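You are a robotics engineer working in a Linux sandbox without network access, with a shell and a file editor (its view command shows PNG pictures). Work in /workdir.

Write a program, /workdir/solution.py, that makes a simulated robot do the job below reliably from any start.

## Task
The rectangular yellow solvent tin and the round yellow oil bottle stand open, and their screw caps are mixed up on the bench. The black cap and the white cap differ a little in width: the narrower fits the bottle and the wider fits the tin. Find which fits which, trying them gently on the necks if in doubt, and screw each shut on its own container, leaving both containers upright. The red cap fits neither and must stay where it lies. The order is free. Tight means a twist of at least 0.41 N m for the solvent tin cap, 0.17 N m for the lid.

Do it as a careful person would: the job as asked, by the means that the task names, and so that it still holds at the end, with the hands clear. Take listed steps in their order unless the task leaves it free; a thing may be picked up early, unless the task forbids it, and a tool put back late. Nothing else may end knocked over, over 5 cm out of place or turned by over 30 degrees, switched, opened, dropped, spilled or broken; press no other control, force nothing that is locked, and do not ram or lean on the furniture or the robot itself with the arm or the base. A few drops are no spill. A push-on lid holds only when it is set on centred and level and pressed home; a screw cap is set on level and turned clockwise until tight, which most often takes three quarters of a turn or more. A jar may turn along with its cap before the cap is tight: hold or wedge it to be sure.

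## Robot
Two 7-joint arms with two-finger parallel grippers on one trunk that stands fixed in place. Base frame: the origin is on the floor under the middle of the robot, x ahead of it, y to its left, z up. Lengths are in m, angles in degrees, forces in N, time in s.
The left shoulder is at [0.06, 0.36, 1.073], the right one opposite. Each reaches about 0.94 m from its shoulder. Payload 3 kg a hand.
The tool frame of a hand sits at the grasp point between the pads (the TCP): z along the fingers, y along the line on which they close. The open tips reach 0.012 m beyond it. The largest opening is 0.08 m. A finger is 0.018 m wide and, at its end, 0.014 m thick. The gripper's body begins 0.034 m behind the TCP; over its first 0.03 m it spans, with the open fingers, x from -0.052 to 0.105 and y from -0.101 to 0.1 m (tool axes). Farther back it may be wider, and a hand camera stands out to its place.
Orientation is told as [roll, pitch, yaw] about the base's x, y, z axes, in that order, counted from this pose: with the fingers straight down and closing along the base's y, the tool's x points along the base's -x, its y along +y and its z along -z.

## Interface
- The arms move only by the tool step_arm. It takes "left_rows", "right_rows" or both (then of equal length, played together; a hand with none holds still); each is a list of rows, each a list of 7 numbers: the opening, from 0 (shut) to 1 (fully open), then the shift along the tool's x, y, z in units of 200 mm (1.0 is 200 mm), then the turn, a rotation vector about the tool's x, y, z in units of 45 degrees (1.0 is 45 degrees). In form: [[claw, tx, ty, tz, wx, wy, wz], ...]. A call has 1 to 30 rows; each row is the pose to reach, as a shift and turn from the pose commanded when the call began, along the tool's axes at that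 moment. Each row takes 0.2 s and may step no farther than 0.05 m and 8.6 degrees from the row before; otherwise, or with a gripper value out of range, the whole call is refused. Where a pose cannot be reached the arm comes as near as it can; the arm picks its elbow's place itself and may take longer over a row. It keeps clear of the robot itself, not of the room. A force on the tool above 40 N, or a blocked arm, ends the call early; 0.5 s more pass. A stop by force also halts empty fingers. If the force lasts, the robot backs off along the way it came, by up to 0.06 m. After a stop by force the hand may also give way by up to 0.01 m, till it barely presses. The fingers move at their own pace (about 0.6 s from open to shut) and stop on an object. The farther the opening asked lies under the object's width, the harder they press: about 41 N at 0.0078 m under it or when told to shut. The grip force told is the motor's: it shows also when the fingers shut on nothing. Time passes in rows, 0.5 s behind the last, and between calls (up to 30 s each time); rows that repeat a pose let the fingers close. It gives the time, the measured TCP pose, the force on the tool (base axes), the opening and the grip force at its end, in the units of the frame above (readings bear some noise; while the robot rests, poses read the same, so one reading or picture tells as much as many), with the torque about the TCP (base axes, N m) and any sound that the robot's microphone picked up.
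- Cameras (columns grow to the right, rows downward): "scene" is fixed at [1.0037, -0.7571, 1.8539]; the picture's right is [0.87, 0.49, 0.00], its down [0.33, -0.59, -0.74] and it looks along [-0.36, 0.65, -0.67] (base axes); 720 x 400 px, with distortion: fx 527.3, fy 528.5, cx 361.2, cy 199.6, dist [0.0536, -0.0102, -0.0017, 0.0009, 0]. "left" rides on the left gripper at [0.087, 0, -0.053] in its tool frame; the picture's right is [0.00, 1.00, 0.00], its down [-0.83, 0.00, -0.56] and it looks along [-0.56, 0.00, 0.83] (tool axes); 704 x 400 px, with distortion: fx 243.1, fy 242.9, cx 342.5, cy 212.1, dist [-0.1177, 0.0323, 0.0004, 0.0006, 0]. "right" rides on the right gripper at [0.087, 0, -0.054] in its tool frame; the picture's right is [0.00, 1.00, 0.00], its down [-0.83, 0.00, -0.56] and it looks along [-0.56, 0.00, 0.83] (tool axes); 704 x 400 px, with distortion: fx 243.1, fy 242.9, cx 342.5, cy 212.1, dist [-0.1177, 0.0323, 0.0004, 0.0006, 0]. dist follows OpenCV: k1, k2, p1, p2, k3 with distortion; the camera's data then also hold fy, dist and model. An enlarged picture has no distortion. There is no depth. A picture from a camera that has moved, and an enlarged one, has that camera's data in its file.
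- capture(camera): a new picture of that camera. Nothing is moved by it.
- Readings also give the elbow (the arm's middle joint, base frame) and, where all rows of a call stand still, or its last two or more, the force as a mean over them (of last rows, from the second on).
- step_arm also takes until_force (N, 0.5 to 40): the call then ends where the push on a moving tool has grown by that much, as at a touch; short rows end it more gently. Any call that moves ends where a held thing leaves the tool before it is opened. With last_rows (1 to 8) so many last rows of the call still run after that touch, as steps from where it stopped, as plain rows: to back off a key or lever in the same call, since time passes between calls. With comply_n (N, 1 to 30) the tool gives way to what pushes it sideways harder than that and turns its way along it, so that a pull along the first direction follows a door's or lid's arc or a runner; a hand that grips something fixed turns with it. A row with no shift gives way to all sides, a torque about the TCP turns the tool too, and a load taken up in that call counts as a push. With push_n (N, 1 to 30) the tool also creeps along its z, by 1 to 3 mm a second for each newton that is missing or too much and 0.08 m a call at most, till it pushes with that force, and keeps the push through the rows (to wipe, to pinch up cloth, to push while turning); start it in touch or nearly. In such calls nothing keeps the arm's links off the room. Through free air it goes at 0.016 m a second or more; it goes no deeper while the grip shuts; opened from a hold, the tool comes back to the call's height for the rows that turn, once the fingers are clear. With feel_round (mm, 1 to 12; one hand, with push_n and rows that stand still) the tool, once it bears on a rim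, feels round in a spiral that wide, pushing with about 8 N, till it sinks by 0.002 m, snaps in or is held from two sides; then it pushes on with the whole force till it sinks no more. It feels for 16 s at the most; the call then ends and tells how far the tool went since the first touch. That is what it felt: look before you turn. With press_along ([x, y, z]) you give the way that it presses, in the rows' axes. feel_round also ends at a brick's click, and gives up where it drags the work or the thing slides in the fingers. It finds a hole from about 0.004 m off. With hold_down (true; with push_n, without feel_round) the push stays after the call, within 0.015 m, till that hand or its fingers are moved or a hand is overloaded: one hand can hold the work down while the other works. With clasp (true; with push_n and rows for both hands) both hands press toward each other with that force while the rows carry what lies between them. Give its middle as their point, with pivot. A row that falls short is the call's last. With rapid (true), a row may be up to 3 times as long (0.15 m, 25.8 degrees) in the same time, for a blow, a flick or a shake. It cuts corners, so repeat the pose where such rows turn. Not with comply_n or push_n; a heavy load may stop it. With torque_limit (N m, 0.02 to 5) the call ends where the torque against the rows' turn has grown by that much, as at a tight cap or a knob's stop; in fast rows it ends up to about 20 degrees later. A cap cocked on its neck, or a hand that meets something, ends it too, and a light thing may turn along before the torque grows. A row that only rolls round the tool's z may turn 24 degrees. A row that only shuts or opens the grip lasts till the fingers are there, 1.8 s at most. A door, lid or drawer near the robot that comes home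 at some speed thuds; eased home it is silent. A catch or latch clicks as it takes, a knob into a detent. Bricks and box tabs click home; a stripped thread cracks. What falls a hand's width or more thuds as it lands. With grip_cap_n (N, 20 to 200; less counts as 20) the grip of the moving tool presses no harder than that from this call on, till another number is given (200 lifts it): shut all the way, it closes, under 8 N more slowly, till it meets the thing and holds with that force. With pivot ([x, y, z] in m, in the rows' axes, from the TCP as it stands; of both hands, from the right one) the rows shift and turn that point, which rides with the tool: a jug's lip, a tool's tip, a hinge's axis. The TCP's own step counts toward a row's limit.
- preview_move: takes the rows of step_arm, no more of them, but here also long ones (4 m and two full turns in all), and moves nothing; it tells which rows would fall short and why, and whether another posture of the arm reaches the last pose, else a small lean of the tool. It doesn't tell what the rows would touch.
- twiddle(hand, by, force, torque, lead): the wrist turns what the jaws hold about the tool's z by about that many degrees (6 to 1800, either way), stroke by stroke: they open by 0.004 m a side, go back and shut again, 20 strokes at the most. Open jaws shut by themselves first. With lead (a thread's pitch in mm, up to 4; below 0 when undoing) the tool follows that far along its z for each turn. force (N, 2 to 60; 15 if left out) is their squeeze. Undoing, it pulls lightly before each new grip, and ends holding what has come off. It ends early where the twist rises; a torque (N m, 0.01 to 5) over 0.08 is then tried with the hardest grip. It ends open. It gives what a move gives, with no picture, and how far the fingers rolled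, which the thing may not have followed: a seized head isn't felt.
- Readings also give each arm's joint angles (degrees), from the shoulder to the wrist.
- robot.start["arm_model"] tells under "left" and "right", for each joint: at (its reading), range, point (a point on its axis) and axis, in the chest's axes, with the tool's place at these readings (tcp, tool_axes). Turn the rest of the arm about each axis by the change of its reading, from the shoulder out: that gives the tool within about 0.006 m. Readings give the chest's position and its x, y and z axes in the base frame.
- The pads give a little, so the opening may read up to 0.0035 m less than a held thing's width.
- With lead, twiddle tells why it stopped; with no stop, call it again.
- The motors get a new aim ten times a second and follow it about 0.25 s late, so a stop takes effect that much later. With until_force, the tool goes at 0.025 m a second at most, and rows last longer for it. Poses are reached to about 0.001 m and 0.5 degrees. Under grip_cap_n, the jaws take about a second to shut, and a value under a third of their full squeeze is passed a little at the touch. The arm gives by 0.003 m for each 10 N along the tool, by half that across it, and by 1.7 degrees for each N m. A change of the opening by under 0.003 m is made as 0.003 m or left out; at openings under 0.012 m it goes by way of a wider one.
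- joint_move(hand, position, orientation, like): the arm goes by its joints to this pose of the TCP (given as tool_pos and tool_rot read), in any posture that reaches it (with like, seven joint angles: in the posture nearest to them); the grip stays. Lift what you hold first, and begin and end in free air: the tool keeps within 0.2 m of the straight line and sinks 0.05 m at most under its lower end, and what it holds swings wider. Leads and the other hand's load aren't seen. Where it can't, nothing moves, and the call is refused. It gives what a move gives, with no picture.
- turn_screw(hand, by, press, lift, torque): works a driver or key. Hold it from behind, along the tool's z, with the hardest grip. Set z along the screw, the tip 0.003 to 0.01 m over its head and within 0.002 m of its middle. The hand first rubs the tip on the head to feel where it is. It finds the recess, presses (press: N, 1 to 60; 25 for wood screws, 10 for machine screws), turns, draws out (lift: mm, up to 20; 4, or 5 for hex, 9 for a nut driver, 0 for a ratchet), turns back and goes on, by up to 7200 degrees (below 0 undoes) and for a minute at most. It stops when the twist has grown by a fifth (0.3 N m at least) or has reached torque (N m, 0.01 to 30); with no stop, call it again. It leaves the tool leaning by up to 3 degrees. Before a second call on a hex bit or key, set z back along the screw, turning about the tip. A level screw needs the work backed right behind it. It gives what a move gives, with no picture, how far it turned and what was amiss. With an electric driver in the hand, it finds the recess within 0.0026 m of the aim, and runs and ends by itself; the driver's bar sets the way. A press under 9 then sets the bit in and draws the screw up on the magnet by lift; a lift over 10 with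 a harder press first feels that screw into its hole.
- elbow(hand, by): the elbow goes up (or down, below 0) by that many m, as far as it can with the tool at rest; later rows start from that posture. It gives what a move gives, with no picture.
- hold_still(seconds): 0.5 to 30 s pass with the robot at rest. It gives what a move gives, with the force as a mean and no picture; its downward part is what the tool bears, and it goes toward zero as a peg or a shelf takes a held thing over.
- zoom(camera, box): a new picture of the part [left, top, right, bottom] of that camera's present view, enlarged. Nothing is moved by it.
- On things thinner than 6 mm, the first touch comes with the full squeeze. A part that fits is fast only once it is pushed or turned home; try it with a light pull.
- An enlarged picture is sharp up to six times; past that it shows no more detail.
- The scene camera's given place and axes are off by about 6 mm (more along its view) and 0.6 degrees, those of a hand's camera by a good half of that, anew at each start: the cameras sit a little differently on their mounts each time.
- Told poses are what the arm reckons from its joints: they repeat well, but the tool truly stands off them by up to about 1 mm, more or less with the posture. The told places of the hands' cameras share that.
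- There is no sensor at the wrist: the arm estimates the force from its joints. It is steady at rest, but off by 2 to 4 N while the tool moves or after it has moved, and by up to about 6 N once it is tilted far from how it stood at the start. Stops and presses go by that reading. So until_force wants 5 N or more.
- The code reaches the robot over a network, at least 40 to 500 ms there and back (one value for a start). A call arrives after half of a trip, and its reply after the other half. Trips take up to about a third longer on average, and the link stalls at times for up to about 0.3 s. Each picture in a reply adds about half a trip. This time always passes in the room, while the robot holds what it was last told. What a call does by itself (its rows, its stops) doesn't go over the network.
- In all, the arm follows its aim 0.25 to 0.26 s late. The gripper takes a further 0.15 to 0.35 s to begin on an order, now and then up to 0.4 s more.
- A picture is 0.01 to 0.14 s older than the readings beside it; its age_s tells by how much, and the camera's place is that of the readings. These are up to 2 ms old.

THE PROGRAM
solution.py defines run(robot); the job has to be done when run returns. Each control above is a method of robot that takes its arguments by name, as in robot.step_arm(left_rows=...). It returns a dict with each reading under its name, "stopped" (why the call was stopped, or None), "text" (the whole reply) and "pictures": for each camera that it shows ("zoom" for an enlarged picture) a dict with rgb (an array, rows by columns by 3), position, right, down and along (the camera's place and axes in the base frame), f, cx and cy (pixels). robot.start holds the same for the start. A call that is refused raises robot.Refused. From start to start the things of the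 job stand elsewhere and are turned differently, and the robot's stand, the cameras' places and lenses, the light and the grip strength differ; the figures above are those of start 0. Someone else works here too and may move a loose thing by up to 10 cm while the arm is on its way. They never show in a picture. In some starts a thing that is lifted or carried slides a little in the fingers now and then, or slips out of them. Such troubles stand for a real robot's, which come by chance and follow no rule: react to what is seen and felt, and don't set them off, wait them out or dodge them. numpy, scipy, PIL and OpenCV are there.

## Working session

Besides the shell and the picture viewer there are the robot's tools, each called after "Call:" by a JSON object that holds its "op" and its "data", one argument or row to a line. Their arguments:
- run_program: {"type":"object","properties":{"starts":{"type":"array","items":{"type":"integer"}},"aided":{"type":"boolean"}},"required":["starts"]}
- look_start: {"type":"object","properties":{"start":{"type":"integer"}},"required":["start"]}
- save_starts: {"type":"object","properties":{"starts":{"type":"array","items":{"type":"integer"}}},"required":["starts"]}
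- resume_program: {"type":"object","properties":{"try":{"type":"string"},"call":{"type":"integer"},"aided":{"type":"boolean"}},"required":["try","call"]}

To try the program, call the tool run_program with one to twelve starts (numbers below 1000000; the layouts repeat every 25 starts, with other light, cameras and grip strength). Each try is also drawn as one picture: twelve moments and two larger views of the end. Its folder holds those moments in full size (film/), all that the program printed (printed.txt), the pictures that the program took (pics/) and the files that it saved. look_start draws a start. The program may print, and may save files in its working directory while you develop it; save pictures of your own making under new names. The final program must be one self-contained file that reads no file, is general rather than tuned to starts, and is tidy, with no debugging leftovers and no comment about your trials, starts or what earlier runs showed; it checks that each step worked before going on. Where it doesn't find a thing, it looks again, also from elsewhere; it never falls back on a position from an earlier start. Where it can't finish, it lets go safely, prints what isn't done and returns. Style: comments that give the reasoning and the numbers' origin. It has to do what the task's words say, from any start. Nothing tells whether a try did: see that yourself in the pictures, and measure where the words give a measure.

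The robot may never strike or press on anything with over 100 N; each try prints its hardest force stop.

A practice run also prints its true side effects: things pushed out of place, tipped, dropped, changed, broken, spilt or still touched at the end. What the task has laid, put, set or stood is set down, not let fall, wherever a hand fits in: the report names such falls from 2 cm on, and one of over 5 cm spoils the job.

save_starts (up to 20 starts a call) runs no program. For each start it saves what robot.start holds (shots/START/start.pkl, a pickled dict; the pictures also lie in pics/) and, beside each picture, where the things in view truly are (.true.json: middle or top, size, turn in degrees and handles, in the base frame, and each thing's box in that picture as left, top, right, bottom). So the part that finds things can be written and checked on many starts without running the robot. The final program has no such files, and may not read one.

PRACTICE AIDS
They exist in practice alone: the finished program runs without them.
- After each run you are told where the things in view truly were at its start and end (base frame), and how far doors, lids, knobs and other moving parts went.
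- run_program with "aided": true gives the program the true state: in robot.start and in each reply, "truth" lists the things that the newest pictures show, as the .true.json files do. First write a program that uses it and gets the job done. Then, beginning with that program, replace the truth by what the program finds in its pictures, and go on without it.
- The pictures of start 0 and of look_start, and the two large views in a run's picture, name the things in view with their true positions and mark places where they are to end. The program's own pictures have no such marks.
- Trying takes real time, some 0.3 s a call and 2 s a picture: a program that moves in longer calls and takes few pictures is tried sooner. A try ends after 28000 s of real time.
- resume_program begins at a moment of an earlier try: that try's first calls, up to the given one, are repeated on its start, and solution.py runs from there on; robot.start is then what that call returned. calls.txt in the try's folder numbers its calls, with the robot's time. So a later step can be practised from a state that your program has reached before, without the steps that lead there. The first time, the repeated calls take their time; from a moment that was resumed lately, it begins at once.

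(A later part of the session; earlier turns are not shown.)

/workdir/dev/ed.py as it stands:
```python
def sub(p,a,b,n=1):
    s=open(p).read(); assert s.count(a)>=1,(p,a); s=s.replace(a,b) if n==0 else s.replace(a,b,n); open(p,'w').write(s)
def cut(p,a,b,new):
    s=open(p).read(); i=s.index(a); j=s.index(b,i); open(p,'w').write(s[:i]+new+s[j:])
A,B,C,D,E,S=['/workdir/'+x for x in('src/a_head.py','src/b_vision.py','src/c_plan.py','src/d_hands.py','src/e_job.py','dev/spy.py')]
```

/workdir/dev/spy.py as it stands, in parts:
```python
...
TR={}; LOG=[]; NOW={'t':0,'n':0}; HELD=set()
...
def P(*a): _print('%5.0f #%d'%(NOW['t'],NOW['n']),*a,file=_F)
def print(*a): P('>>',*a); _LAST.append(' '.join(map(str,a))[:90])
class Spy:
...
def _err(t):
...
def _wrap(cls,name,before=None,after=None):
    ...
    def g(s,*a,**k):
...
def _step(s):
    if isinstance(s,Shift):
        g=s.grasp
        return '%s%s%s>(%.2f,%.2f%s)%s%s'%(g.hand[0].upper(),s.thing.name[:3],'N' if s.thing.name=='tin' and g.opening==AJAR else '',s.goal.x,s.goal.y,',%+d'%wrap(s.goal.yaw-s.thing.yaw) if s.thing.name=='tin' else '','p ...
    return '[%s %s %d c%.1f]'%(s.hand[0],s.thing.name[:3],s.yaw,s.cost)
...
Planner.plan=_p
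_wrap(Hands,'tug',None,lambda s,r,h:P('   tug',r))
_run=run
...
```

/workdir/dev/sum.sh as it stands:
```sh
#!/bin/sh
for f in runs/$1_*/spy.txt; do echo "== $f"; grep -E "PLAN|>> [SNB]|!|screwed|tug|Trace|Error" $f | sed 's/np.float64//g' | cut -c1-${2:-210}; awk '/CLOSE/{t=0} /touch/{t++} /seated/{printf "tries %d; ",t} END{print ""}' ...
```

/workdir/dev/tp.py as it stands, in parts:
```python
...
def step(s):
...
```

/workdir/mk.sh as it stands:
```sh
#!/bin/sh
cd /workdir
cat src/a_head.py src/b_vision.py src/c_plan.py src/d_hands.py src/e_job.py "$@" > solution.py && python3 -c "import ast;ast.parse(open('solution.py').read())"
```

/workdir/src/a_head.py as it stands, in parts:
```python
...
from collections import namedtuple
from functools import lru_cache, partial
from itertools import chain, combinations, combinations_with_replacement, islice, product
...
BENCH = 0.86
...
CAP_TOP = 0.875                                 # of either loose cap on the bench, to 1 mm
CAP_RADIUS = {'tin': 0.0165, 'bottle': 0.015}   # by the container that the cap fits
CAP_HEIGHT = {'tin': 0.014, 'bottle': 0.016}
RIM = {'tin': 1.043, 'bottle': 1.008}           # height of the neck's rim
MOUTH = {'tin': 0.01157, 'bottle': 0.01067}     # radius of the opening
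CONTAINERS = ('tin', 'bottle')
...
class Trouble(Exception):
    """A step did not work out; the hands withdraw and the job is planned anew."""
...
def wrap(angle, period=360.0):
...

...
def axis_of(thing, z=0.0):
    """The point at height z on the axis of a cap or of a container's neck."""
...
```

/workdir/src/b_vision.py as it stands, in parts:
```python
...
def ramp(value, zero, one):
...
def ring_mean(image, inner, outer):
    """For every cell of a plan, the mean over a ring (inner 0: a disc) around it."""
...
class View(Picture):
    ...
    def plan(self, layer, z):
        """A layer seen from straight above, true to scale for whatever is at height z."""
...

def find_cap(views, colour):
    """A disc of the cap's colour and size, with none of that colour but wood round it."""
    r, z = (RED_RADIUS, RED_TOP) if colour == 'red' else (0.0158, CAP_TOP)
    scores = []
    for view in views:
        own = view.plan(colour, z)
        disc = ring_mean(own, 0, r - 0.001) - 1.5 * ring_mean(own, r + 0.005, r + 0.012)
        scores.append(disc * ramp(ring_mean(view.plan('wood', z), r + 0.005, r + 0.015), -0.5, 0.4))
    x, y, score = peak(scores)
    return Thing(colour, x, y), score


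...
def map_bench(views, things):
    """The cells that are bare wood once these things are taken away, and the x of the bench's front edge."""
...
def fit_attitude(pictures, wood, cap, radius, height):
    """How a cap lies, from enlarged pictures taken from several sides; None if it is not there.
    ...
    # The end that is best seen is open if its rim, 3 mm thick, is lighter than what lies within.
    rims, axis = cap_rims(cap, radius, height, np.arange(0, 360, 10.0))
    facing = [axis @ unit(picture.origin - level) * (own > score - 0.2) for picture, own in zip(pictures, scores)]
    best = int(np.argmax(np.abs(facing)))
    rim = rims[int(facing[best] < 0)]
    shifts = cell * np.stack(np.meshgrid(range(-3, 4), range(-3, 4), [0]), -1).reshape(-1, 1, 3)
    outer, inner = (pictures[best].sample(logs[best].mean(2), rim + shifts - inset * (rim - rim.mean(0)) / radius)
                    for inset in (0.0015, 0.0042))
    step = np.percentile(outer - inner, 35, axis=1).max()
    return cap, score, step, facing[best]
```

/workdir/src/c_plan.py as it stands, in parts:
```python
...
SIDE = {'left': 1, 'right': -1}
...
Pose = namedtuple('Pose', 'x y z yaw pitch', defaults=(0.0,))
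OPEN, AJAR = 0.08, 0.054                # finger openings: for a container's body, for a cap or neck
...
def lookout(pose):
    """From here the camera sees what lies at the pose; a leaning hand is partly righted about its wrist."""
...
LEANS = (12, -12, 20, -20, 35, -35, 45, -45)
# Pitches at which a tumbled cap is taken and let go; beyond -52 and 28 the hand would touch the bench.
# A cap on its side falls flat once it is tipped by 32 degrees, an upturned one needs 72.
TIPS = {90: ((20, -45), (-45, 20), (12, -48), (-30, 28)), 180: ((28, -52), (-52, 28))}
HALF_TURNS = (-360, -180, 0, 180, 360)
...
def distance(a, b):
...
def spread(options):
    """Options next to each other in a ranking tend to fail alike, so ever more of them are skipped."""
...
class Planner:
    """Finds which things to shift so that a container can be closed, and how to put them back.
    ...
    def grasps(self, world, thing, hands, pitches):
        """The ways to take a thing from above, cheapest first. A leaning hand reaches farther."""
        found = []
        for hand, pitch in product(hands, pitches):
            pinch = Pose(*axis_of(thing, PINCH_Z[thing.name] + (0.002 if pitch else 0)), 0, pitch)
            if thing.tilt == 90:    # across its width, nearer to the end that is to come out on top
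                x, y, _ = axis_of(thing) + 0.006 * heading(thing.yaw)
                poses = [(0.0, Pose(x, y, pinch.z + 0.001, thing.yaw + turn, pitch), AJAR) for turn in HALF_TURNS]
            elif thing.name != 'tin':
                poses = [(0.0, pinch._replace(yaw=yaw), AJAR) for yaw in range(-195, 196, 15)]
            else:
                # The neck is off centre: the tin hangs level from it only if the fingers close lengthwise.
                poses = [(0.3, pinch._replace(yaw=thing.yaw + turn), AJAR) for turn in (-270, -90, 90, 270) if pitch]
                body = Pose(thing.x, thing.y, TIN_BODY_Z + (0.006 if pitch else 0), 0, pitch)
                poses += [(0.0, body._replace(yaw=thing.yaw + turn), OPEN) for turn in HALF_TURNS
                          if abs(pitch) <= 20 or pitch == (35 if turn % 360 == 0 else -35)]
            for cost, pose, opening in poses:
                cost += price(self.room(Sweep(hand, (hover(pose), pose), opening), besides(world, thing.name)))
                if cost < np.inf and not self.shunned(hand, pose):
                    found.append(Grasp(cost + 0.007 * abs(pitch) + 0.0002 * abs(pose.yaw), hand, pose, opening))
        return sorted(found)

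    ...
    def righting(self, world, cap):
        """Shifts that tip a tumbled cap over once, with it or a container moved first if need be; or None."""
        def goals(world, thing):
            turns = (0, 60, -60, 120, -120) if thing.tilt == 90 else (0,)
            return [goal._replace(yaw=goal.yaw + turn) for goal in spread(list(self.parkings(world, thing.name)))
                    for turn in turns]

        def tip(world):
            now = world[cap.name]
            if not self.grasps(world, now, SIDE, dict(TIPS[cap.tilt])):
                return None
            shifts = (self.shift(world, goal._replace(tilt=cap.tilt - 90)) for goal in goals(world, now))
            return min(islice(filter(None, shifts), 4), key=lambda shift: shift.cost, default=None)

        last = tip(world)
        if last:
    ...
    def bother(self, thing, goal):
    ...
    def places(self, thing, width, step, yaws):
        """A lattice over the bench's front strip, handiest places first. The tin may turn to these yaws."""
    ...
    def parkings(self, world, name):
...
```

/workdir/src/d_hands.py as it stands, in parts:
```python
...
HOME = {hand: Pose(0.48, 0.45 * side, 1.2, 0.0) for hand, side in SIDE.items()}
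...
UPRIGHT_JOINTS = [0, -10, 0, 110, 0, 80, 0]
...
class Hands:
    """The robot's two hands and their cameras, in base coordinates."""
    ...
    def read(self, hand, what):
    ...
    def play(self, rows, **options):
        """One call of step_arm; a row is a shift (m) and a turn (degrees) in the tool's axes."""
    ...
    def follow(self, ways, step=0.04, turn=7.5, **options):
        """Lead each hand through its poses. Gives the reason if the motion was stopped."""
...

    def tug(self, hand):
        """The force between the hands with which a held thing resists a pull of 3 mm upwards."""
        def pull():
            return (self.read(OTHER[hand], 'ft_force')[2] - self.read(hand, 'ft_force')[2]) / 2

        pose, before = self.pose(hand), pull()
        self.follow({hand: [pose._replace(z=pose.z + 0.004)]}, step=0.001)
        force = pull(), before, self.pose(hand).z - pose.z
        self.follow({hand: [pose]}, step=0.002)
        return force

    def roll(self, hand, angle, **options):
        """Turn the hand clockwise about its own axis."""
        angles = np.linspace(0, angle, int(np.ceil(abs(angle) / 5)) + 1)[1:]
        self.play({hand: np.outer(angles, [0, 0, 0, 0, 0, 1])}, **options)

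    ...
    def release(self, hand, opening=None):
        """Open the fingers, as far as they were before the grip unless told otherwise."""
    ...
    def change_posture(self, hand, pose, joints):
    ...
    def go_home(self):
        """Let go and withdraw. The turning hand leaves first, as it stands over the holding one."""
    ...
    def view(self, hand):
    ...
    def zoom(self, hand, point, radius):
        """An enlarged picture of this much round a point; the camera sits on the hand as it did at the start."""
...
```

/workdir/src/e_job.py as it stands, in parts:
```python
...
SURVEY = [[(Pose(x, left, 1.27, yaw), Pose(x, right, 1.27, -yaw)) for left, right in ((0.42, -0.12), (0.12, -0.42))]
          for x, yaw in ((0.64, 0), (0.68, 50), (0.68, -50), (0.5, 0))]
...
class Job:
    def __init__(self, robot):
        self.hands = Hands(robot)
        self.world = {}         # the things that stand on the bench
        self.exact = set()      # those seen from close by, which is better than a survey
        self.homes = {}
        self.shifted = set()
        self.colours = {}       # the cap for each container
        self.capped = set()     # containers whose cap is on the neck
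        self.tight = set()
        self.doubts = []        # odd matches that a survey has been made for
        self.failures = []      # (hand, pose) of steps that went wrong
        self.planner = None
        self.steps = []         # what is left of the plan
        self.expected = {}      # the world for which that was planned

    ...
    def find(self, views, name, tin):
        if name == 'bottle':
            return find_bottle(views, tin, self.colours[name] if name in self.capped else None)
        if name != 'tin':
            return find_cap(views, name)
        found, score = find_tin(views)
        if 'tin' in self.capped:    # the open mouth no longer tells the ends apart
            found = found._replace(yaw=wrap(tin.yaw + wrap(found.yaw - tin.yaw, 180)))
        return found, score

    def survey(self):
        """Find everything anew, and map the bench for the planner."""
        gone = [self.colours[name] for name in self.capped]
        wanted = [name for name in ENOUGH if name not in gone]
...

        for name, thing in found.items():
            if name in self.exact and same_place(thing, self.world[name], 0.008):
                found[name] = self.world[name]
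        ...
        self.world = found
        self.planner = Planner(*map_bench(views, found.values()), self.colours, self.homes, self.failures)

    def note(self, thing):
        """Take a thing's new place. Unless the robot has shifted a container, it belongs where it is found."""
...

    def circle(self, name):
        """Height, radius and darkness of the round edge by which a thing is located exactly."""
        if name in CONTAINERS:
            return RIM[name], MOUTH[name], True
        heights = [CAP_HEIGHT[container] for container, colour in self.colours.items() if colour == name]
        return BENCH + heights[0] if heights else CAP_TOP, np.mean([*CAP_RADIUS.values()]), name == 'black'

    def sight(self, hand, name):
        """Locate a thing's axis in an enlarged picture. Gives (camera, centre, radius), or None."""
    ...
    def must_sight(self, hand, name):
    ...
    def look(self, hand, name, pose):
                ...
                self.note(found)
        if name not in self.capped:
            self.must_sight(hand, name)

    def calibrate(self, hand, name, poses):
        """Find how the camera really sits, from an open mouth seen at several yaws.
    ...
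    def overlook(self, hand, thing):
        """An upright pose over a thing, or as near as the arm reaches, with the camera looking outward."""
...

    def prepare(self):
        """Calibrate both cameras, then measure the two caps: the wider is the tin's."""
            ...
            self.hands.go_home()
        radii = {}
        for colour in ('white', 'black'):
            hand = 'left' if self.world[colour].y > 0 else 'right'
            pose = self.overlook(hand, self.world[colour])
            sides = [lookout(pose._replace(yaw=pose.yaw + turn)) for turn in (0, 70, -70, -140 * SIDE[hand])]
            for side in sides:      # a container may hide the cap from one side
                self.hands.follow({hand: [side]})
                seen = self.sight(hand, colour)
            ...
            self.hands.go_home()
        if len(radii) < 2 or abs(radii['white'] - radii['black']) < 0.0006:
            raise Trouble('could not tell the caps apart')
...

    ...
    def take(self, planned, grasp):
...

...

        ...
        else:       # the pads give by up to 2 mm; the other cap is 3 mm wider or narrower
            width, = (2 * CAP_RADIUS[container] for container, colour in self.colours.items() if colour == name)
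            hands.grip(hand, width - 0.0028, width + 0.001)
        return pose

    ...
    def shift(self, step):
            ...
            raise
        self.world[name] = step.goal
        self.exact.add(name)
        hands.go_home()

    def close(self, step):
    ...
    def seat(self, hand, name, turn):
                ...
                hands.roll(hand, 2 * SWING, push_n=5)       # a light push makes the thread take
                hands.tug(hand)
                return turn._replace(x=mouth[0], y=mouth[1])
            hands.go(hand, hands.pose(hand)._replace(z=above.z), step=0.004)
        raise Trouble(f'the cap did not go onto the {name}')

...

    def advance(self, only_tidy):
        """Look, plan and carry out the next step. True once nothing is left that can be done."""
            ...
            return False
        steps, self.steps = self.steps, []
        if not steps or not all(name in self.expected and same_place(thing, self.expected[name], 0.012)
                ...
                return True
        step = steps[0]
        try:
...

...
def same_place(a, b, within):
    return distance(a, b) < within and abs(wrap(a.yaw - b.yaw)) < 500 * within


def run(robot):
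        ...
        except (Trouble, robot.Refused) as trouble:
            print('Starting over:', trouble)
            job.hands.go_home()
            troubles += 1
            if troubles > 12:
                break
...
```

```bash
cd /workdir; python3 - <<'EOF'
exec(open('dev/ed.py').read())
sub(B,"""    step = np.percentile(outer - inner, 35, axis=1).max()
    return cap, score, step, facing[best]
""","""    is_open = np.percentile(outer - inner, 35, axis=1).max() > 0.13     # over 0.2 if open, under 0.08 if closed
    if not cap.tilt:
        return cap._replace(tilt=180 * int(is_open))
    return cap._replace(yaw=float(wrap(cap.yaw + 180 * (is_open == (facing[best] > 0)))))
""")
sub(B,'''def find_cap(views, colour):
    """A disc of the cap's colour and size, with none of that colour but wood round it."""''','''def find_cap(views, colour, once_bare=False):
    """A disc of the cap's colour and size, with none of that colour but wood round it.

    Where the bench was once bare, a poorer match will do: the cap may lie on its side.
    """''')
sub(B,"""        scores.append(disc * ramp(ring_mean(view.plan('wood', z), r + 0.005, r + 0.015), -0.5, 0.4))
""","""        on_wood = ramp(ring_mean(view.plan('wood', z), r + 0.005, r + 0.015), -0.5, 0.4)
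        scores.append(disc * on_wood * (1 + 0.3 * np.float32(once_bare)))
""")
sub(C,"""# Pitches at which a tumbled cap is taken and let go; beyond -52 and 28 the hand would touch the bench.""","""# Pitches at which a tumbled cap is taken and let go; beyond -55 and 30 the hand would touch the bench.""")
sub(C,"180: ((28, -52), (-52, 28))}","180: ((30, -55), (-55, 30))}")
sub(C,"""PINCH_Z[thing.name] + (0.002 if pitch else 0)), 0, pitch)""","""PINCH_Z[thing.name] + 0.002 * bool(pitch) + 0.001 * bool(thing.tilt)), 0, pitch)""")
sub(C,"Pose(x, y, pinch.z + 0.001, thing.yaw + turn, pitch)","Pose(x, y, pinch.z, thing.yaw + turn, pitch)")
sub(C,"""            return [goal._replace(yaw=goal.yaw + turn) for goal in spread(list(self.parkings(world, thing.name)))
                    for turn in turns]
""","""            places = list(self.parkings(world, thing.name))
            return [goal._replace(yaw=goal.yaw + turn) for goal in places[:4] + spread(places)[2:] for turn in turns]
""")
sub(C,"""key=lambda shift: shift.cost, default=None)

        last""","""key=lambda shift: shift.cost + self.bother(now, shift.goal),
                       default=None)

        last""")
cut(D,"    def tug(self","    def roll(self",'''    def is_fast(self, hand):
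        """Does the held thing resist a light pull? The arm gives 4 mm to about 12 N, and then stays put."""
        pose = self.pose(hand)
        self.follow({hand: [pose._replace(z=pose.z + 0.004)]}, step=0.001)
        rise = self.pose(hand).z - pose.z
        self.follow({hand: [pose]}, step=0.002)
        return rise < 0.002

''')
sub(E,"""                hands.tug(hand)
                return turn._replace(x=mouth[0], y=mouth[1])
""","""                if hands.is_fast(hand):
                    return turn._replace(x=mouth[0], y=mouth[1])
""")
sub(E,"""        self.planner = None
""","""        self.once_bare = False  # cells of the bench that have been seen bare
        self.planner = None
""")
sub(E,"""            return find_cap(views, name)
""","""            return find_cap(views, name, self.once_bare if len(views) > 1 else False)
""")
sub(E,"""        self.planner = Planner(*map_bench(views, found.values()), self.colours, self.homes, self.failures)
""","""        bare, edge = map_bench(views, found.values())
        self.once_bare |= bare
        self.planner = Planner(bare, edge, self.colours, self.homes, self.failures)
""")
sub(E,"""    def circle(self, name):
        \"\"\"Height, radius and darkness of the round edge by which a thing is located exactly.\"\"\"
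        if name in CONTAINERS:
            return RIM[name], MOUTH[name], True
        heights = [CAP_HEIGHT[container] for container, colour in self.colours.items() if colour == name]
        return BENCH + heights[0] if heights else CAP_TOP, np.mean([*CAP_RADIUS.values()]), name == 'black'
""","""    def size(self, colour):
        \"\"\"Radius and height of a cap; the mean of both, till they have been told apart.\"\"\"
        names = [name for name in CONTAINERS if self.colours.get(name, colour) == colour]
        return np.mean([(CAP_RADIUS[name], CAP_HEIGHT[name]) for name in names], 0)

    def circle(self, name):
        \"\"\"Height, radius and darkness of the round edge by which a thing is located exactly.\"\"\"
        if name in CONTAINERS:
            return RIM[name], MOUTH[name], True
        radius, height = self.size(name)
        return BENCH + height, radius, name == 'black'
""")
sub(E,"""        if name not in self.capped:
            self.must_sight(hand, name)

    def calibrate""","""        if self.world[name].tilt == 90:
            cap = self.world[name]
            picture = self.hands.zoom(hand, axis_of(cap, CAP_TOP), 0.035)
            found = fit_attitude([picture], self.hands.wood[hand], cap, *self.size(name))
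            if not found or distance(found, cap) > 0.008:
                raise Trouble(f'the {name} is not where it was')
        elif name not in self.capped:
            self.must_sight(hand, name)

    def calibrate""")
cut(E,"""        radii = {}""","""        if len(radii) < 2""","""        radii = {}
        for colour in ('white', 'black'):
            seen = next(filter(None, (self.sight(hand, colour) for hand in self.walk_round(colour))), None)
            if seen:
                radii[colour] = seen[2]
            self.hands.go_home()
""")
sub(E,"""    def prepare(self):""","""    def walk_round(self, colour):
        \"\"\"Bring the nearer hand's camera to one side of a cap after another, as a container may hide it.\"\"\"
        hand = 'left' if self.world[colour].y > 0 else 'right'
        pose = self.overlook(hand, self.world[colour])
        for turn in (0, 70, -70, -140):
            self.hands.follow({hand: [lookout(pose._replace(yaw=pose.yaw + SIDE[hand] * turn))]})
            yield hand

    def inspect(self, colour):
        \"\"\"See how a cap lies that has fallen, been tipped or been moved by someone.\"\"\"
        cap, pictures = self.world.pop(colour), []
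        for hand in self.walk_round(cap):
            pictures.append(self.hands.zoom(hand, axis_of(cap, CAP_TOP), 0.035))
        self.hands.go_home()
        found = fit_attitude(pictures, self.hands.wood[hand], cap, *self.size(colour))
        if found:
            self.note(found)
            self.exact.add(colour)

    def prepare(self):""")
sub(E,"def walk_round(self, colour):","def walk_round(self, cap):")
sub(E,"""        hand = 'left' if self.world[colour].y > 0 else 'right'
        pose = self.overlook(hand, self.world[colour])
        for turn in (0, 70""","""        hand = 'left' if cap.y > 0 else 'right'
        pose = self.overlook(hand, cap)
        for turn in (0, 70""")
sub(E,"""            seen = next(filter(None, (self.sight(hand, colour) for hand in self.walk_round(colour))), None)
            if seen:
                radii[colour] = seen[2]
""","""            for hand in self.walk_round(self.world[colour]):
                seen = self.sight(hand, colour)
                if seen:
                    radii[colour] = seen[2]
                    break
""")
sub(E,"""            width, = (2 * CAP_RADIUS[container] for container, colour in self.colours.items() if colour == name)
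""","""            width = 2 * self.size(name)[0]
""")
sub(E,"""        self.world[name] = step.goal
        self.exact.add(name)
""","""        self.world[name] = step.goal
        if not step.thing.tilt:
            self.exact.add(name)
""")
sub(E,"""            if name in self.exact and same_place(thing, self.world[name], 0.008):""","""            if name in self.exact and name in self.world and same_place(thing, self.world[name], 0.008):""")
cut(E,"""        steps, self.steps = self.steps, []""","""        step = steps[0]""","""        for colour in sorted(set(self.colours.values()) & set(self.world) - self.exact):
            self.inspect(colour)
        steps, self.steps = self.steps, []
        if not steps or not all(name in self.expected and same_place(thing, self.expected[name], 0.012)
                                for name, thing in self.world.items()):
            steps, self.expected = self.choose(only_tidy), dict(self.world)
            if not steps:
                return True
""")
sub(E,"""    def advance(self, only_tidy):""","""    def choose(self, only_tidy):
        \"\"\"Plan what can be done now. A tumbled cap is righted first.\"\"\"
        names = [name for name in CONTAINERS if name not in self.tight and not only_tidy]
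        caps = {name: self.world.get(self.colours[name]) for name in names if name not in self.capped}
        for name, cap in caps.items():
            steps = cap and cap.tilt and self.planner.righting(self.world, cap)
            if steps:
                return steps
            if not cap or cap.tilt:
                names.remove(name)
        steps, undone = self.planner.plan(self.world, names)
        if undone and not steps:
            raise Trouble('found no way to go on')
        return steps

    def advance(self, only_tidy):""")
sub(E,"""    return distance(a, b) < within and abs(wrap(a.yaw - b.yaw)) < 500 * within""","""    return distance(a, b) < within and abs(wrap(a.yaw - b.yaw)) < 500 * within and a.tilt == b.tilt""")
sub(S,"_wrap(Hands,'tug',None,lambda s,r,h:P('   tug',r))","_wrap(Hands,'is_fast',None,lambda s,r,h:P('   tug',r))\n_wrap(Job,'inspect',None,lambda s,r,c:P('INSPECT',c,c in s.world and (_err(s.world[c]),s.world[c][3:]),TR[c]['tilt'],TR[c]['yaw'],TR[c]['centre']))")
sub(S,"'H' if s.way[0].z-g.pose.z>0.02 else '')","'H' if s.way[0].z-g.pose.z>0.02 else '')+('TIP' if s.goal.tilt!=s.thing.tilt else '')")
EOF
sed -n '/def shift(self, step)/,/def close/p' src/e_job.py
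```

```text
    def shift(self, step):
        hands, hand, name = self.hands, step.grasp.hand, step.thing.name
        taken = self.take(step.thing, step.grasp)
        way = [taken._replace(z=step.way[0].z), *step.way[1:]]
        way = [pose._replace(z=pose.z + taken.z - step.grasp.pose.z) for pose in way]
        self.shifted.add(name)
        self.exact.discard(name)
        try:
            hands.go(hand, way[0], step=0.004)
            hands.go(hand, *way[1:], step=0.012, turn=4)       # slowly enough not to slop
            self.set_down(hand, way[-1]._replace(z=taken.z))
        except Trouble:
            now = hands.pose(hand)
            if hands.holds(hand):
                passed = int(np.argmin([distance(now, pose) + 0.001 * abs(now.yaw - pose.yaw) for pose in way]))
                hands.follow({hand: way[passed::-1]}, step=0.012, turn=4)
                self.set_down(hand, taken)
            self.world[name] = self.world[name]._replace(yaw=self.world[name].yaw + hands.pose(hand).yaw - taken.yaw)
            raise
        self.world[name] = step.goal
        if not step.thing.tilt:
            self.exact.add(name)
        hands.go_home()

    def close(self, step):
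```

```bash
cd /workdir; python3 - <<'EOF'
exec(open('dev/ed.py').read())
sub(E,"""        names = [name for name in CONTAINERS if name not in self.tight and not only_tidy]
        caps = {name: self.world.get(self.colours[name]) for name in names if name not in self.capped}
        for name, cap in caps.items():
            steps = cap and cap.tilt and self.planner.righting(self.world, cap)
            if steps:
                return steps
            if not cap or cap.tilt:
                names.remove(name)
        steps, undone = self.planner.plan(self.world, names)
        if undone and not steps:
            raise Trouble('found no way to go on')
""","""        names, stuck = [], []
        for name in CONTAINERS:
            cap = self.world.get(self.colours[name])
            if name in self.tight or only_tidy:
                continue
            steps = cap and cap.tilt and self.planner.righting(self.world, cap)
            if steps:
                return steps
            (names if name in self.capped or cap and not cap.tilt else stuck).append(name)
        steps, undone = self.planner.plan(self.world, names)
        if not steps and stuck:
            raise Trouble(f'cannot find or reach the {self.colours[stuck[0]]} cap')
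        if not steps and undone:
            raise Trouble('found no way to go on')
""")
sub(E,"""            print('Starting over:', trouble)
            job.hands.go_home()
""","""            print('Starting over:', trouble)
            with suppress(Trouble, robot.Refused):
                job.hands.go_home()
""")
sub(A,"from functools","from contextlib import suppress\nfrom functools")
EOF
cat > dev/drop.py <<'EOF'

_seat=Job.seat; _DONE=set()
def _drop(s,hand,name,turn):
    if name not in _DONE:
        _DONE.add(name); H=s.hands; H.rise(hand); p=H.pose(hand)
        H.follow({hand:[p._replace(pitch=-25,z=p.z+0.02)]}); H.release(hand); H.play({hand:np.zeros((10,6))}); raise Trouble('DEV drop')
    return _seat(s,hand,name,turn)
Job.seat=_drop
EOF
sed -i 's/"PLAN|>> \[SNB\]|!|screwed|tug|Trace|Error"/"PLAN|>> [SNBL]|!|screwed|tug False|Trace|Error|INSPECT|TIP"/' dev/sum.sh; ./mk.sh dev/spy.py dev/drop.py
```

```text
(no output)
```

Call:
{"op": "run_program", "data": {
  "starts": [4,5,11,13],
  "aided": true
}}

```text
start 4: the program ran to its end; ended at 1416 s after 682 calls; force stops 0; side effects: lemon oil/cap was dropped, not set down; solvent tin/cap was dropped, not set down; picture: runs/033_start4/film.png
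truly, at the start (base frame, m): yellow solvent tin middle [0.81, 0.087, 0.951], turned -88.0 degrees; lemon oil bottle middle [0.753, -0.023, 0.934], turned -100.0 degrees; solvent tin cap middle [0.7, -0.171, 0.867], turned -90.0 degrees; lid middle [0.7, 0.249, 0.868], turned -90.0 degrees; small glass jar middle [0.71, -0.4, 0.895], turned -90.0 degrees; lid middle [0.67, 0.029, 0.871], turned -90.0 degrees
truly, at the end (base frame, m): yellow solvent tin middle [0.808, 0.088, 0.951], turned -88.0 degrees; lemon oil bottle middle [0.756, -0.022, 0.934], turned -100.0 degrees; small glass jar middle [0.71, -0.4, 0.895], turned -90.0 degrees; spare pickup middle [0.735, -0.5, 0.868], turned -98.0 degrees
4 troubles; Both containers are shut tight and in their places.

start 5: the program ran to its end; ended at 1188 s after 618 calls; force stops 0; side effects: lemon oil/cap was dropped, not set down; solvent tin/cap was dropped, not set down; picture: runs/033_start5/film.png
truly, at the start (base frame, m): yellow solvent tin middle [0.811, 0.15, 0.951], turned 64.0 degrees; lemon oil bottle middle [0.867, 0.023, 0.934], turned 53.0 degrees; solvent tin cap middle [0.75, -0.134, 0.867], turned -90.0 degrees
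truly, at the end (base frame, m): yellow solvent tin middle [0.812, 0.15, 0.951], turned 65.0 degrees; lemon oil bottle middle [0.843, 0.023, 0.934], turned 48.0 degrees; small glass jar middle [0.76, -0.45, 0.895], turned -90.0 degrees
truly, parts that move: third tool chest drawer slides from 0 (shut) to 375 (open) mm: 0 at the start, 0 to 0 on the way, 0 at the end; fourth tool chest drawer slides from 0 (shut) to 375 (open) mm: 0 at the start, 0 to 0 on the way, 0 at the end; second tool chest drawer slides from 0 (shut) to 375 (open) mm: 0 at the start, 0 to 0 on the way, 0 at the end; top tool chest drawer slides from 0 (shut) to 375 (open) mm: 0 at the start, 0 to 0 on the way, 0 at the end; kitchen scale tare button slides from 0 (shut) to 2 (open) mm: -0 at the start, -0 to -0 on the way, -0 at the end
3 troubles; Both containers are shut tight and in their places.

start 11: the program ran to its end; ended at 1345 s after 694 calls; force stops 0; side effects: solvent tin/cap was dropped, not set down; lemon oil/cap was dropped, not set down; picture: runs/033_start11/film.png
truly, at the start (base frame, m): yellow solvent tin middle [0.663, -0.024, 0.951], turned 178.0 degrees; lemon oil bottle middle [0.712, -0.23, 0.934], turned -48.0 degrees; solvent tin cap middle [0.7, -0.307, 0.867], turned -90.0 degrees; small glass jar middle [0.71, -0.45, 0.895], turned -90.0 degrees
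truly, at the end (base frame, m): yellow solvent tin middle [0.661, -0.025, 0.951], turned 178.0 degrees; lemon oil bottle middle [0.712, -0.231, 0.934], turned -47.0 degrees; lid middle [0.712, -0.231, 1.003], turned -20.0 degrees; small glass jar middle [0.71, -0.45, 0.895], turned -90.0 degrees; spare pickup middle [0.736, -0.549, 0.868], turned -98.0 degrees
truly, parts that move: kitchen scale tare button slides from 0 (shut) to 2 (open) mm: -0 at the start, -0 to -0 on the way, -0 at the end; tilt disc screw turns from 0 (shut) to 360 (open) degrees: 0 at the start, 0 to 0 on the way, 0 at the end; tilt disc screw turns from 0 (shut) to 360 (open) degrees: 0 at the start, 0 to 0 on the way, 0 at the end
3 troubles; Both containers are shut tight and in their places.

start 13: the program ran to its end; ended at 1870 s after 912 calls; force stops 0; side effects: solvent tin/cap was dropped, not set down; lemon oil/cap was dropped, not set down; picture: runs/033_start13/film.png
truly, at the start (base frame, m): yellow solvent tin middle [0.738, 0.22, 0.951], turned 21.0 degrees; lemon oil bottle middle [0.682, -0.1, 0.934], turned 28.0 degrees; solvent tin cap middle [0.65, -0.184, 0.867], turned -90.0 degrees; lid middle [0.62, 0.016, 0.871], turned -90.0 degrees; small glass jar middle [0.66, -0.35, 0.895], turned -90.0 degrees; lid middle [0.65, 0.236, 0.868], turned -90.0 degrees
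truly, at the end (base frame, m): yellow solvent tin middle [0.737, 0.218, 0.951], turned 21.0 degrees; lemon oil bottle middle [0.683, -0.101, 0.934], turned 29.0 degrees; solvent tin cap middle [0.712, 0.208, 1.041], turned 140.0 degrees; small glass jar middle [0.66, -0.35, 0.895], turned -90.0 degrees; spare pickup middle [0.685, -0.45, 0.868], turned -98.0 degrees; spare pickup middle [0.745, -0.541, 0.868], turned -78.0 degrees; lid middle [0.683, -0.101, 1.003], turned 168.0 degrees
truly, parts that move: kitchen scale tare button slides from 0 (shut) to 2 (open) mm: -0 at the start, -0 to -0 on the way, -0 at the end
7 troubles; Both containers are shut tight and in their places.
```

```bash
cd /workdir; dev/sum.sh 033 170
```

```text
== runs/033_start11/spy.txt
   65 #34 PLAN 13s 0 Rwhi>(0.67,-0.35)p-20 Ltin>(0.67,-0.00,-73) [r tin -75 c0.1] Ltin>(0.75,0.25,+0)p12 Rbot>(0.73,-0.00)p12 [l bot 90 c0.3] Rbot>(0.71,-0.23)p12 Ltin>(0
  234 #109 !TEXT heard: thud
  236 #110 >> Starting over: DEV drop
  279 #131 INSPECT white ('1.0,0.2', (104.0, 90)) 90 -166.0 [0.654, -0.276, 0.877]
  339 #161 INSPECT white ('1.5,0.7', (-76.0, 90)) 90 -166.0 [0.654, -0.276, 0.877]
  405 #194 INSPECT white ('1.5,0.2', (-76.0, 90)) 90 -166.0 [0.654, -0.276, 0.877]
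  405 #194 SHIFT Rwhi>(0.67,-0.30)p-30TIP
  471 #227 INSPECT white ('0.0,-0.0', (0.0, 0)) 0 -89.0 [0.673, -0.31, 0.867]
  471 #227 PLAN 2s 0 [r tin -76 c0.1] Ltin>(0.79,0.20,+0)p12 Rbot>(0.65,-0.03)p12 [l bot 60 c0.1] Rbot>(0.71,-0.23)p12 Ltin>(0.66,-0.02,+75)
  621 #322   screwed 280 -11 1 3 -4 -4 -3 15 15 11 2 -7 5 4 7 -1 -6 -4 -4 30 60 74 53
  699 #362 >> Starting over: the tin seems to have been moved
  715 #370 PLAN 1s 0 Rbot>(0.65,-0.03)p12 [l bot 60 c0.1] Rbot>(0.71,-0.23)p12 Ltin>(0.66,-0.02,+75)
  830 #426 !TEXT heard: thud
  833 #427 >> Starting over: DEV drop
  878 #449 INSPECT black ('-0.3,0.7', (0.0, 180)) 180 -34.0 [0.656, 0.086, 0.868]
  947 #482 INSPECT black ('-1.0,0.4', (0.0, 180)) 180 -35.0 [0.63, 0.2, 0.868]
  947 #482 SHIFT Lbla>(0.67,0.40)p30TIP
 1024 #518 INSPECT black ('-0.7,-0.3', (-120.0, 90)) 90 -29.0 [0.666, 0.393, 0.875]
 1024 #518 SHIFT Lbla>(0.67,0.40)p12TIP
 1094 #553 INSPECT black ('-0.2,-1.8', (0.0, 0)) 0 -21.0 [0.671, 0.398, 0.868]
 1094 #553 PLAN 0s 0 [l bot 60 c0.1] Rbot>(0.71,-0.23)p12 Ltin>(0.66,-0.02,+75)
 1232 #638   screwed 280 -10 -7 -9 -4 -11 -17 4 2 -3 4 -4 3 3 5 -2 3 11 15 24 26 39 43
 1345 #692 PLAN 0s 0 
 1345 #692 >> Both containers are shut tight and in their places.
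tries 2; tries 1; 
== runs/033_start13/spy.txt
   69 #34 PLAN 11s 0 Ltin>(0.62,0.12,+84) [r tin -75 c0.4] Ltin>(0.70,0.10,-15) Lbot>(0.66,-0.10)p12 [l bot 75 c0.0] Ltin>(0.74,0.22,-69)
  189 #84 !TEXT heard: thud
  191 #85 >> Starting over: DEV drop
  239 #107 INSPECT white ('-1.5,-0.7', (0.0, 180)) 180 125.0 [0.648, -0.178, 0.867]
  310 #137 INSPECT white ('-1.4,-0.4', (0.0, 180)) 180 125.0 [0.648, -0.178, 0.867]
  310 #137 SHIFT Rwhi>(0.62,-0.20)p30TIP
  386 #168 INSPECT white ('-1.5,-0.5', (-44.0, 90)) 90 45.0 [0.626, -0.206, 0.877]
  386 #168 SHIFT Rwhi>(0.62,-0.20)p12TIP
  464 #203 INSPECT white ('-0.6,-0.6', (0.0, 0)) 0 -34.0 [0.627, -0.209, 0.867]
  464 #203 PLAN 3s 0 [r tin -75 c0.0] Lbla>(0.62,0.30)p20 [l bot 60 c0.2] Ltin>(0.74,0.22,-84) Lbot>(0.68,-0.10)p12
  604 #285   screwed 280 -8 2 1 -2 9 -5 -6 2 -5 -8 -9 4 7 14 5 11 6 7 30 41 76 74
  751 #354 !TEXT heard: thud
  754 #355 >> Starting over: DEV drop
  797 #376 INSPECT black ('-0.2,-0.8', (32.0, 90)) 90 -60.0 [0.559, 0.266, 0.875]
  802 #378 >> Starting over: the bottle seems to have been moved
  836 #395 INSPECT black ('0.0,-1.0', (32.0, 90)) 90 -60.0 [0.559, 0.266, 0.875]
  904 #425 INSPECT black ('-0.3,-0.8', (32.0, 90)) 90 -60.0 [0.559, 0.266, 0.875]
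  904 #425 SHIFT Lbla>(0.58,0.20)p12TIP
  910 #428 >> Starting over: the black is not where it was
  945 #445 INSPECT black ('-0.4,-0.5', (28.0, 90)) 90 -60.0 [0.559, 0.266, 0.875]
  945 #445 SHIFT Lbla>(0.62,0.40)p12TIP
  952 #448 >> Starting over: the black is not where it was
  989 #465 INSPECT black ('-0.2,-0.8', (28.0, 90)) 90 -60.0 [0.559, 0.266, 0.875]
 1058 #497 INSPECT black ('-0.2,0.2', (28.0, 90)) 90 -60.0 [0.621, 0.347, 0.875]
 1058 #497 SHIFT Lbla>(0.62,0.50)p12TIP
 1134 #529 INSPECT black ('0.8,0.2', (0.0, 0)) 0 -35.0 [0.619, 0.503, 0.868]
 1134 #529 PLAN 0s 0 [l bot 60 c0.2] Lbot>(0.68,-0.10)p12
 1199 #560 !STOP stopped in row 9 (left hand): the held thing left the tool; the commanded pose is now the measured one
 1199 #560 !TEXT heard: thud
 1200 #561 >> Starting over: something has slipped out of the fingers
 1245 #584 INSPECT black ('0.9,-0.1', (0.0, 180)) 180 52.0 [0.64, 0.417, 0.868]
 1245 #584 SHIFT Lbla>(0.62,0.40)p30TIP
 1316 #617 INSPECT black ('0.4,0.4', (0.0, 180)) 180 78.0 [0.612, 0.432, 0.868]
 1316 #617 SHIFT Lbla>(0.62,0.45)p30TIP
 1389 #653 INSPECT black ('1.3,0.5', (-120.0, 90)) 90 150.0 [0.617, 0.445, 0.875]
 1389 #653 SHIFT Lbla>(0.62,0.45)p12TIP
 1454 #686 INSPECT black ('1.3,1.2', (-120.0, 90)) 90 150.0 [0.623, 0.434, 0.875]
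 1454 #686 SHIFT Lbla>(0.62,0.45)p12TIP
 1525 #718 INSPECT black ('0.5,1.0', (0.0, 0)) 0 178.0 [0.617, 0.442, 0.868]
 1525 #718 PLAN 0s 0 [l bot 75 c0.3] Lbot>(0.68,-0.10)p12
 1587 #746 !STOP stopped in row 8 (left hand): the held thing left the tool; the commanded pose is now the measured one
 1589 #747 >> Starting over: something has slipped out of the fingers
 1634 #770 INSPECT black ('1.1,0.6', (0.0, 0)) 0 151.0 [0.613, 0.442, 0.868]
 1634 #770 PLAN 0s 0 [l bot 75 c0.3] Lbot>(0.68,-0.10)p12
 1800 #873   screwed 290 20 22 23 21 21 19 7 10 8 5 3 12 -2 -2 -4 -9 -1 -12 1 27 24 38 42
 1870 #910 PLAN 0s 0 
 1870 #910 >> Both containers are shut tight and in their places.
tries 1; tries 3; 
== runs/033_start4/spy.txt
   72 #34 PLAN 16s 0 Rbot>(0.67,-0.05)p12 [l bot 75 c0.0] Rbot>(0.67,-0.30)p-12 LtinN>(0.73,-0.05,-1)p12 [r tin -90 c0.5] LtinN>(0.81,0.09,+1)p12 Rbot>(0.75,-0.02)p12
  205 #87 !TEXT heard: thud
  207 #88 >> Starting over: DEV drop
  257 #110 INSPECT black ('1.3,0.7', (0.0, 0)) 0 -79.0 [0.612, 0.244, 0.868]
  257 #110 PLAN 3s 0 [l bot 75 c0.0] Rbot>(0.75,-0.30)p12 LtinN>(0.73,-0.05,+14)p12 [r tin -75 c0.5] LtinN>(0.81,0.09,-14)p12 Rbot>(0.75,-0.02)p12
  433 #209   screwed 290 -3 10 4 7 0 11 6 -1 4 -3 -6 -7 -8 -0 -4 -4 5 -6 -3 16 30 41 44
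  625 #298 !TEXT heard: thud
  628 #299 >> Starting over: DEV drop
  681 #321 INSPECT white ('0.8,-1.3', (0.0, 180)) 180 64.0 [0.699, -0.179, 0.867]
  752 #352 INSPECT white ('0.5,-2.0', (0.0, 180)) 180 64.0 [0.67, -0.149, 0.867]
  752 #352 SHIFT Lwhi>(0.67,0.20)p-55TIP
  790 #363 !STOP stopped in row 12 (left hand): the held thing left the tool; the commanded pose is now the measured one
  791 #364 >> Starting over: something has slipped out of the fingers
  836 #384 INSPECT white ('1.3,-0.5', (0.0, 180)) 180 59.0 [0.667, 0.198, 0.867]
  836 #384 SHIFT Lwhi>(0.67,0.20)p30TIP
  840 #386 >> Starting over: the bottle seems to have been moved
  879 #404 INSPECT white ('0.5,-1.5', (0.0, 180)) 180 59.0 [0.667, 0.198, 0.867]
  879 #404 SHIFT Lwhi>(0.67,0.20)p30TIP
  960 #440 INSPECT white ('1.0,0.5', (-132.0, 90)) 90 135.0 [0.663, 0.195, 0.877]
  960 #440 SHIFT Lwhi>(0.67,0.20)p12TIP
 1037 #475 INSPECT white ('1.0,-0.8', (0.0, 0)) 0 -148.0 [0.664, 0.194, 0.867]
 1037 #475 PLAN 1s 0 Rtin>(0.65,-0.07,-30) [l tin 75 c0.0] Rtin>(0.71,-0.10,+0) LtinN>(0.81,0.09,+16)p12 Rbot>(0.75,-0.02)p12
 1252 #599   screwed 280 6 8 -0 -3 23 13 -6 -8 -2 1 -2 -3 -7 2 -9 -1 4 -1 26 48 57 83
 1416 #680 PLAN 0s 0 
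 1416 #680 >> Both containers are shut tight and in their places.
tries 3; tries 3; 
== runs/033_start5/spy.txt
   62 #34 PLAN 200s 0 Lbot>(0.83,-0.05)p35 Rwhi>(0.71,-0.25)p12 LtinN>(0.71,-0.07,+40)p20H [r tin -75 c0.4] LtinN>(0.81,0.15,-40)p20H Rbot>(0.71,-0.03)p35 [l bot 75 c0.0]
  208 #92 >> Starting over: row 1 steps farther than a row can; nothing moved
  230 #103 PLAN 77s 0 Rtin>(0.71,-0.05,+57)p12 [r tin -60 c0.1] Rtin>(0.71,-0.20,+0) Lbot>(0.77,0.12)p45 [l bot 90 c0.5] Rtin>(0.71,-0.10,-30) Lbot>(0.85,0.02)p35 LtinN>(
  360 #156 !TEXT heard: thud
  363 #157 >> Starting over: DEV drop
  405 #179 INSPECT white ('-0.2,0.2', (0.0, 0)) 0 -91.0 [0.646, -0.257, 0.867]
  405 #179 PLAN 17s 0 [r tin -61 c0.1] LtinN>(0.81,0.15,-54)p20H Rbot>(0.71,-0.03)p35 [l bot 75 c0.0] Rbot>(0.85,0.02)p45
  557 #265   screwed 280 5 -0 12 6 6 1 -6 -8 -4 -2 2 -4 -9 -3 -6 -8 -16 -18 25 53 72 88
  735 #361 !TEXT heard: thud
  737 #362 >> Starting over: DEV drop
  742 #364 !MOVED bottle [0.709, -0.026, 0.934] 52.0 -> [0.717, -0.027, 0.934] 50.0 tilt 0 since 740.0 [0.4806, 0.4499, 1.2006] [0.7081, -0.03, 0.9526]
  779 #383 INSPECT black ('0.8,-0.3', (0.0, 180)) 180 -108.0 [0.786, 0.279, 0.868]
  844 #418 INSPECT black ('0.8,-0.5', (0.0, 180)) 180 -107.0 [0.789, 0.301, 0.868]
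  844 #418 SHIFT Lbla>(0.75,0.50)p30TIP
  916 #453 INSPECT black ('-0.5,-0.0', (104.0, 90)) 90 -165.0 [0.747, 0.506, 0.875]
  916 #453 SHIFT Lbla>(0.75,0.50)p12TIP
  983 #486 INSPECT black ('0.3,0.7', (0.0, 0)) 0 127.0 [0.747, 0.502, 0.868]
  983 #486 PLAN 0s 0 [l bot 75 c0.0] Rbot>(0.85,0.02)p45
 1117 #578   screwed 280 -4 -3 -7 -2 -2 -2 -2 5 0 7 10 7 2 3 -1 5 -1 -3 7 23 28 63
 1188 #615 PLAN 0s 0 
 1188 #615 >> Both containers are shut tight and in their places.
tries 1; tries 1; 
```

```bash
cd /workdir; sed -n '/PLAN 200s/,/row 1 steps/p' runs/033_start5/spy.txt | cut -c1-260; sed -n '88,96p;360,368p' runs/033_start5/calls.txt; grep -B12 -A3 "MOVED bottle" runs/033_start5/spy.txt | cut -c1-200
```

```text
   62 #34 PLAN 200s 0 Lbot>(0.83,-0.05)p35 Rwhi>(0.71,-0.25)p12 LtinN>(0.71,-0.07,+40)p20H [r tin -75 c0.4] LtinN>(0.81,0.15,-40)p20H Rbot>(0.71,-0.03)p35 [l bot 75 c0.0] Rbot>(0.85,0.02)p45
   62 #34 SHIFT Lbot>(0.83,-0.05)p35
   96 #37    sight l bottle ('0.7,-0.0', 'r10.71')
  108 #44   took bottle 0.0235 27.1
  115 #47    touch +3.7 [ 0.6 -0.6  4. ]
  134 #57 survey tin:0.2,-1.2,1° bot:0.0,-1.0 whi:0.2,-0.6 bla:0.3,0.1 red:-1.8,-2.1
  134 #57 SHIFT Rwhi>(0.71,-0.25)p12
  138 #60    sight r white ('0.4,-0.5', 'r16.30')
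  153 #65   took white 0.0322 27.2
  162 #69    touch +3.8 [-1.1 -1.9  1. ]
  186 #80 survey tin:0.2,-1.2,1° bot:0.0,-1.0 whi:0.0,7.0 bla:0.3,0.1 red:-2.1,-1.4
  186 #80 SHIFT LtinN>(0.71,-0.07,+40)p20H
  190 #82    look tin 4.5,-1.5,1° 0.85
  190 #83    sight l tin ('0.2,0.1,1°', 'r11.57')
  200 #90   took tin 0.0246 26.7
  208 #92 >> Starting over: row 1 steps farther than a row can; nothing moved
88 197.7 s step_arm
89 198.5 s step_arm
90 200.3 s step_arm
91 203.0 s step_arm
92 208.0 s step_arm
93 209.8 s step_arm
94 210.7 s step_arm
95 214.8 s step_arm
96 219.1 s joint_move
360 731.4 s step_arm
361 732.9 s step_arm
362 734.6 s step_arm
363 737.3 s step_arm
364 740.0 s step_arm
365 741.8 s step_arm
366 744.2 s step_arm
367 746.5 s step_arm
368 749.7 s joint_move
  680 #332    sight l bottle ('0.4,0.3', 'r10.74')
  687 #335    sight l bottle ('0.5,0.6', 'r10.71')
  689 #337    sight l bottle ('0.4,0.6', 'r10.72')
  692 #339    sight l bottle ('0.6,1.0', 'r10.72')
  692 #339   calib left bottle [  5.4  -1.  -10.3] 0.7,0.7
  697 #343    sight l bottle ('1.0,-0.0', 'r10.67')
  709 #346    grip right 0.061 [   3.1   34.1   18.3  102.4   92.5   45.4 -133.4] [ 30.  -32.1 129.1]
  712 #349    sight l black ('0.7,-0.1', 'r14.71')
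  721 #352    sight l black ('0.4,-0.1', 'r14.60')
  729 #358   took black 0.0286 27.0
  735 #361 !TEXT heard: thud
  737 #362 >> Starting over: DEV drop
  742 #364 !MOVED bottle [0.709, -0.026, 0.934] 52.0 -> [0.717, -0.027, 0.934] 50.0 tilt 0 since 740.0 [0.4806, 0.4499, 1.2006] [0.7081, -0.03, 0.9526]
  760 #374 survey tin:-0.8,0.1,0° bot:-8.0,1.0 bla:-2.2,-0.3 red:-2.5,0.2
  779 #383 INSPECT black ('0.8,-0.3', (0.0, 180)) 180 -108.0 [0.786, 0.279, 0.868]
  779 #383 SHIFT Lbla>(0.79,0.30)p12
```

```bash
cd /workdir; cat > dev/r2.py <<'EOF'

def run(robot):
    print('\n'.join(l for l in robot.start['text'].split('\n') if not l.startswith('right') and not l.startswith('chest')))
    o=robot.capture(camera='left'); print([(t['centre'],t['yaw'],t['tilt']) for t in o['truth'] if 'solvent tin' in t['name']])
EOF
./mk.sh dev/r2.py
```

```text
(no output)
```

Call:
{"op": "resume_program", "data": {
  "try": "033_start5",
  "call": 92,
  "aided": true
}}

```text
start 5: the program ran to its end; ended at 208 s after 1 calls; force stops 0; side effects: solvent tin was pushed out of place; solvent tin is still touched; picture: runs/034_start5/film.png
truly, at the start (base frame, m): yellow solvent tin middle [0.811, 0.15, 0.951], turned 64.0 degrees; lemon oil bottle middle [0.867, 0.023, 0.934], turned 53.0 degrees; solvent tin cap middle [0.75, -0.134, 0.867], turned -90.0 degrees
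truly, at the end (base frame, m): yellow solvent tin middle [0.743, 0.001, 0.992], turned 65.0 degrees; lemon oil bottle middle [0.83, -0.049, 0.934], turned 53.0 degrees; lid middle [0.72, 0.066, 0.871], turned -90.0 degrees; solvent tin cap middle [0.71, -0.257, 0.867], turned -90.0 degrees; lid middle [0.75, 0.286, 0.868], turned -90.0 degrees; brown canvas cloth middle [0.998, 0.173, 0.866], its own corners [[0.966, 0.255, 0.866], [0.95, 0.105, 0.866], [1.028, 0.093, 0.866], [1.042, 0.241, 0.866]], 100% lying open; small glass jar middle [0.76, -0.45, 0.895], turned -90.0 degrees
truly, parts that move: top tool chest drawer slides from 0 (shut) to 375 (open) mm: 0 at the start, 0 to 0 on the way, 0 at the end; second tool chest drawer slides from 0 (shut) to 375 (open) mm: 0 at the start, 0 to 0 on the way, 0 at the end; third tool chest drawer slides from 0 (shut) to 375 (open) mm: 0 at the start, 0 to 0 on the way, 0 at the end; fourth tool chest drawer slides from 0 (shut) to 375 (open) mm: 0 at the start, 0 to 0 on the way, 0 at the end
t: 208.0
left_tool_pos: [0.732, -0.0244, 1.0888]
left_tool_rot: [0.4, -20.2, -25.1]
left_ft_force: [0.1, 1.0, -3.4]
left_wrist_torque: [-0.18, 0.08, -0.09]
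left_opening: 0.0246
left_finger_force: 27.0
left_joint angles: [163.5, -67.9, -90.3, 74.5, -80.2, 78.9, 34.5]
left_elbow: [0.3641, 0.3639, 1.1912]
left hand out of reach, approached as far as the arm can: row 18 (row 18: joint 1 at its end (1 is at the shoulder); short by 0.005 m and 0.0 degrees)
left joints allow a turn about the tool's z of: [240.0, -80.0]
[([0.743, 0.001, 0.992], 65.0, 0), ([0.71, -0.257, 0.867], -90.0, 0)]
```

```bash
cd /workdir; sed -n '72,86p' runs/033_start5/calls.txt | tr '\n' ';'; cat > dev/r2.py <<'EOF'

def run(robot):
    np.set_printoptions(precision=0,suppress=True,linewidth=200)
    H=Hands.__new__(Hands); H.robot=robot; H.readings=robot.start; H.opening={'left':OPEN,'right':OPEN}; H.before_grip={'left':AJAR,'right':AJAR}; H.last_yaw={'left':0,'right':0}
    h='left'
    def st(t=''): print(t,np.round(H.pose(h),2).tolist(),H.read(h,'joint angles'),H.read(h,'elbow')*100)
    st()
    for left,right in SURVEY[0]: H.follow({'left':[left]}); st()
    H.follow({h:[HOME[h]]}); st()
    L=lookout(Pose(0.8,0.125,1.048,-25,20))
    for f in (0.25,0.5,0.75,1): H.follow({h:[Pose(*(np.array(HOME[h])*(1-f)+f*np.array(L)))]}); st()
    H.follow({h:[HOME[h]]}); st()
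    H.change_posture(h,HOME[h],UPRIGHT_JOINTS); st('reset')
    H.follow({h:[L]}); st()
    H.follow({h:[HOME[h]]}); st()
EOF
./mk.sh dev/r2.py
```

```text
72 169.8 s step_arm;73 175.1 s joint_move;74 178.4 s step_arm;75 178.5 s capture;76 178.6 s capture;77 181.7 s step_arm;78 181.7 s capture;79 181.9 s capture;80 186.5 s step_arm;81 190.2 s step_arm;82 190.3 s capture;83 190.7 s zoom;84 192.8 s step_arm;85 195.4 s step_arm;86 196.2 s step_arm;
```

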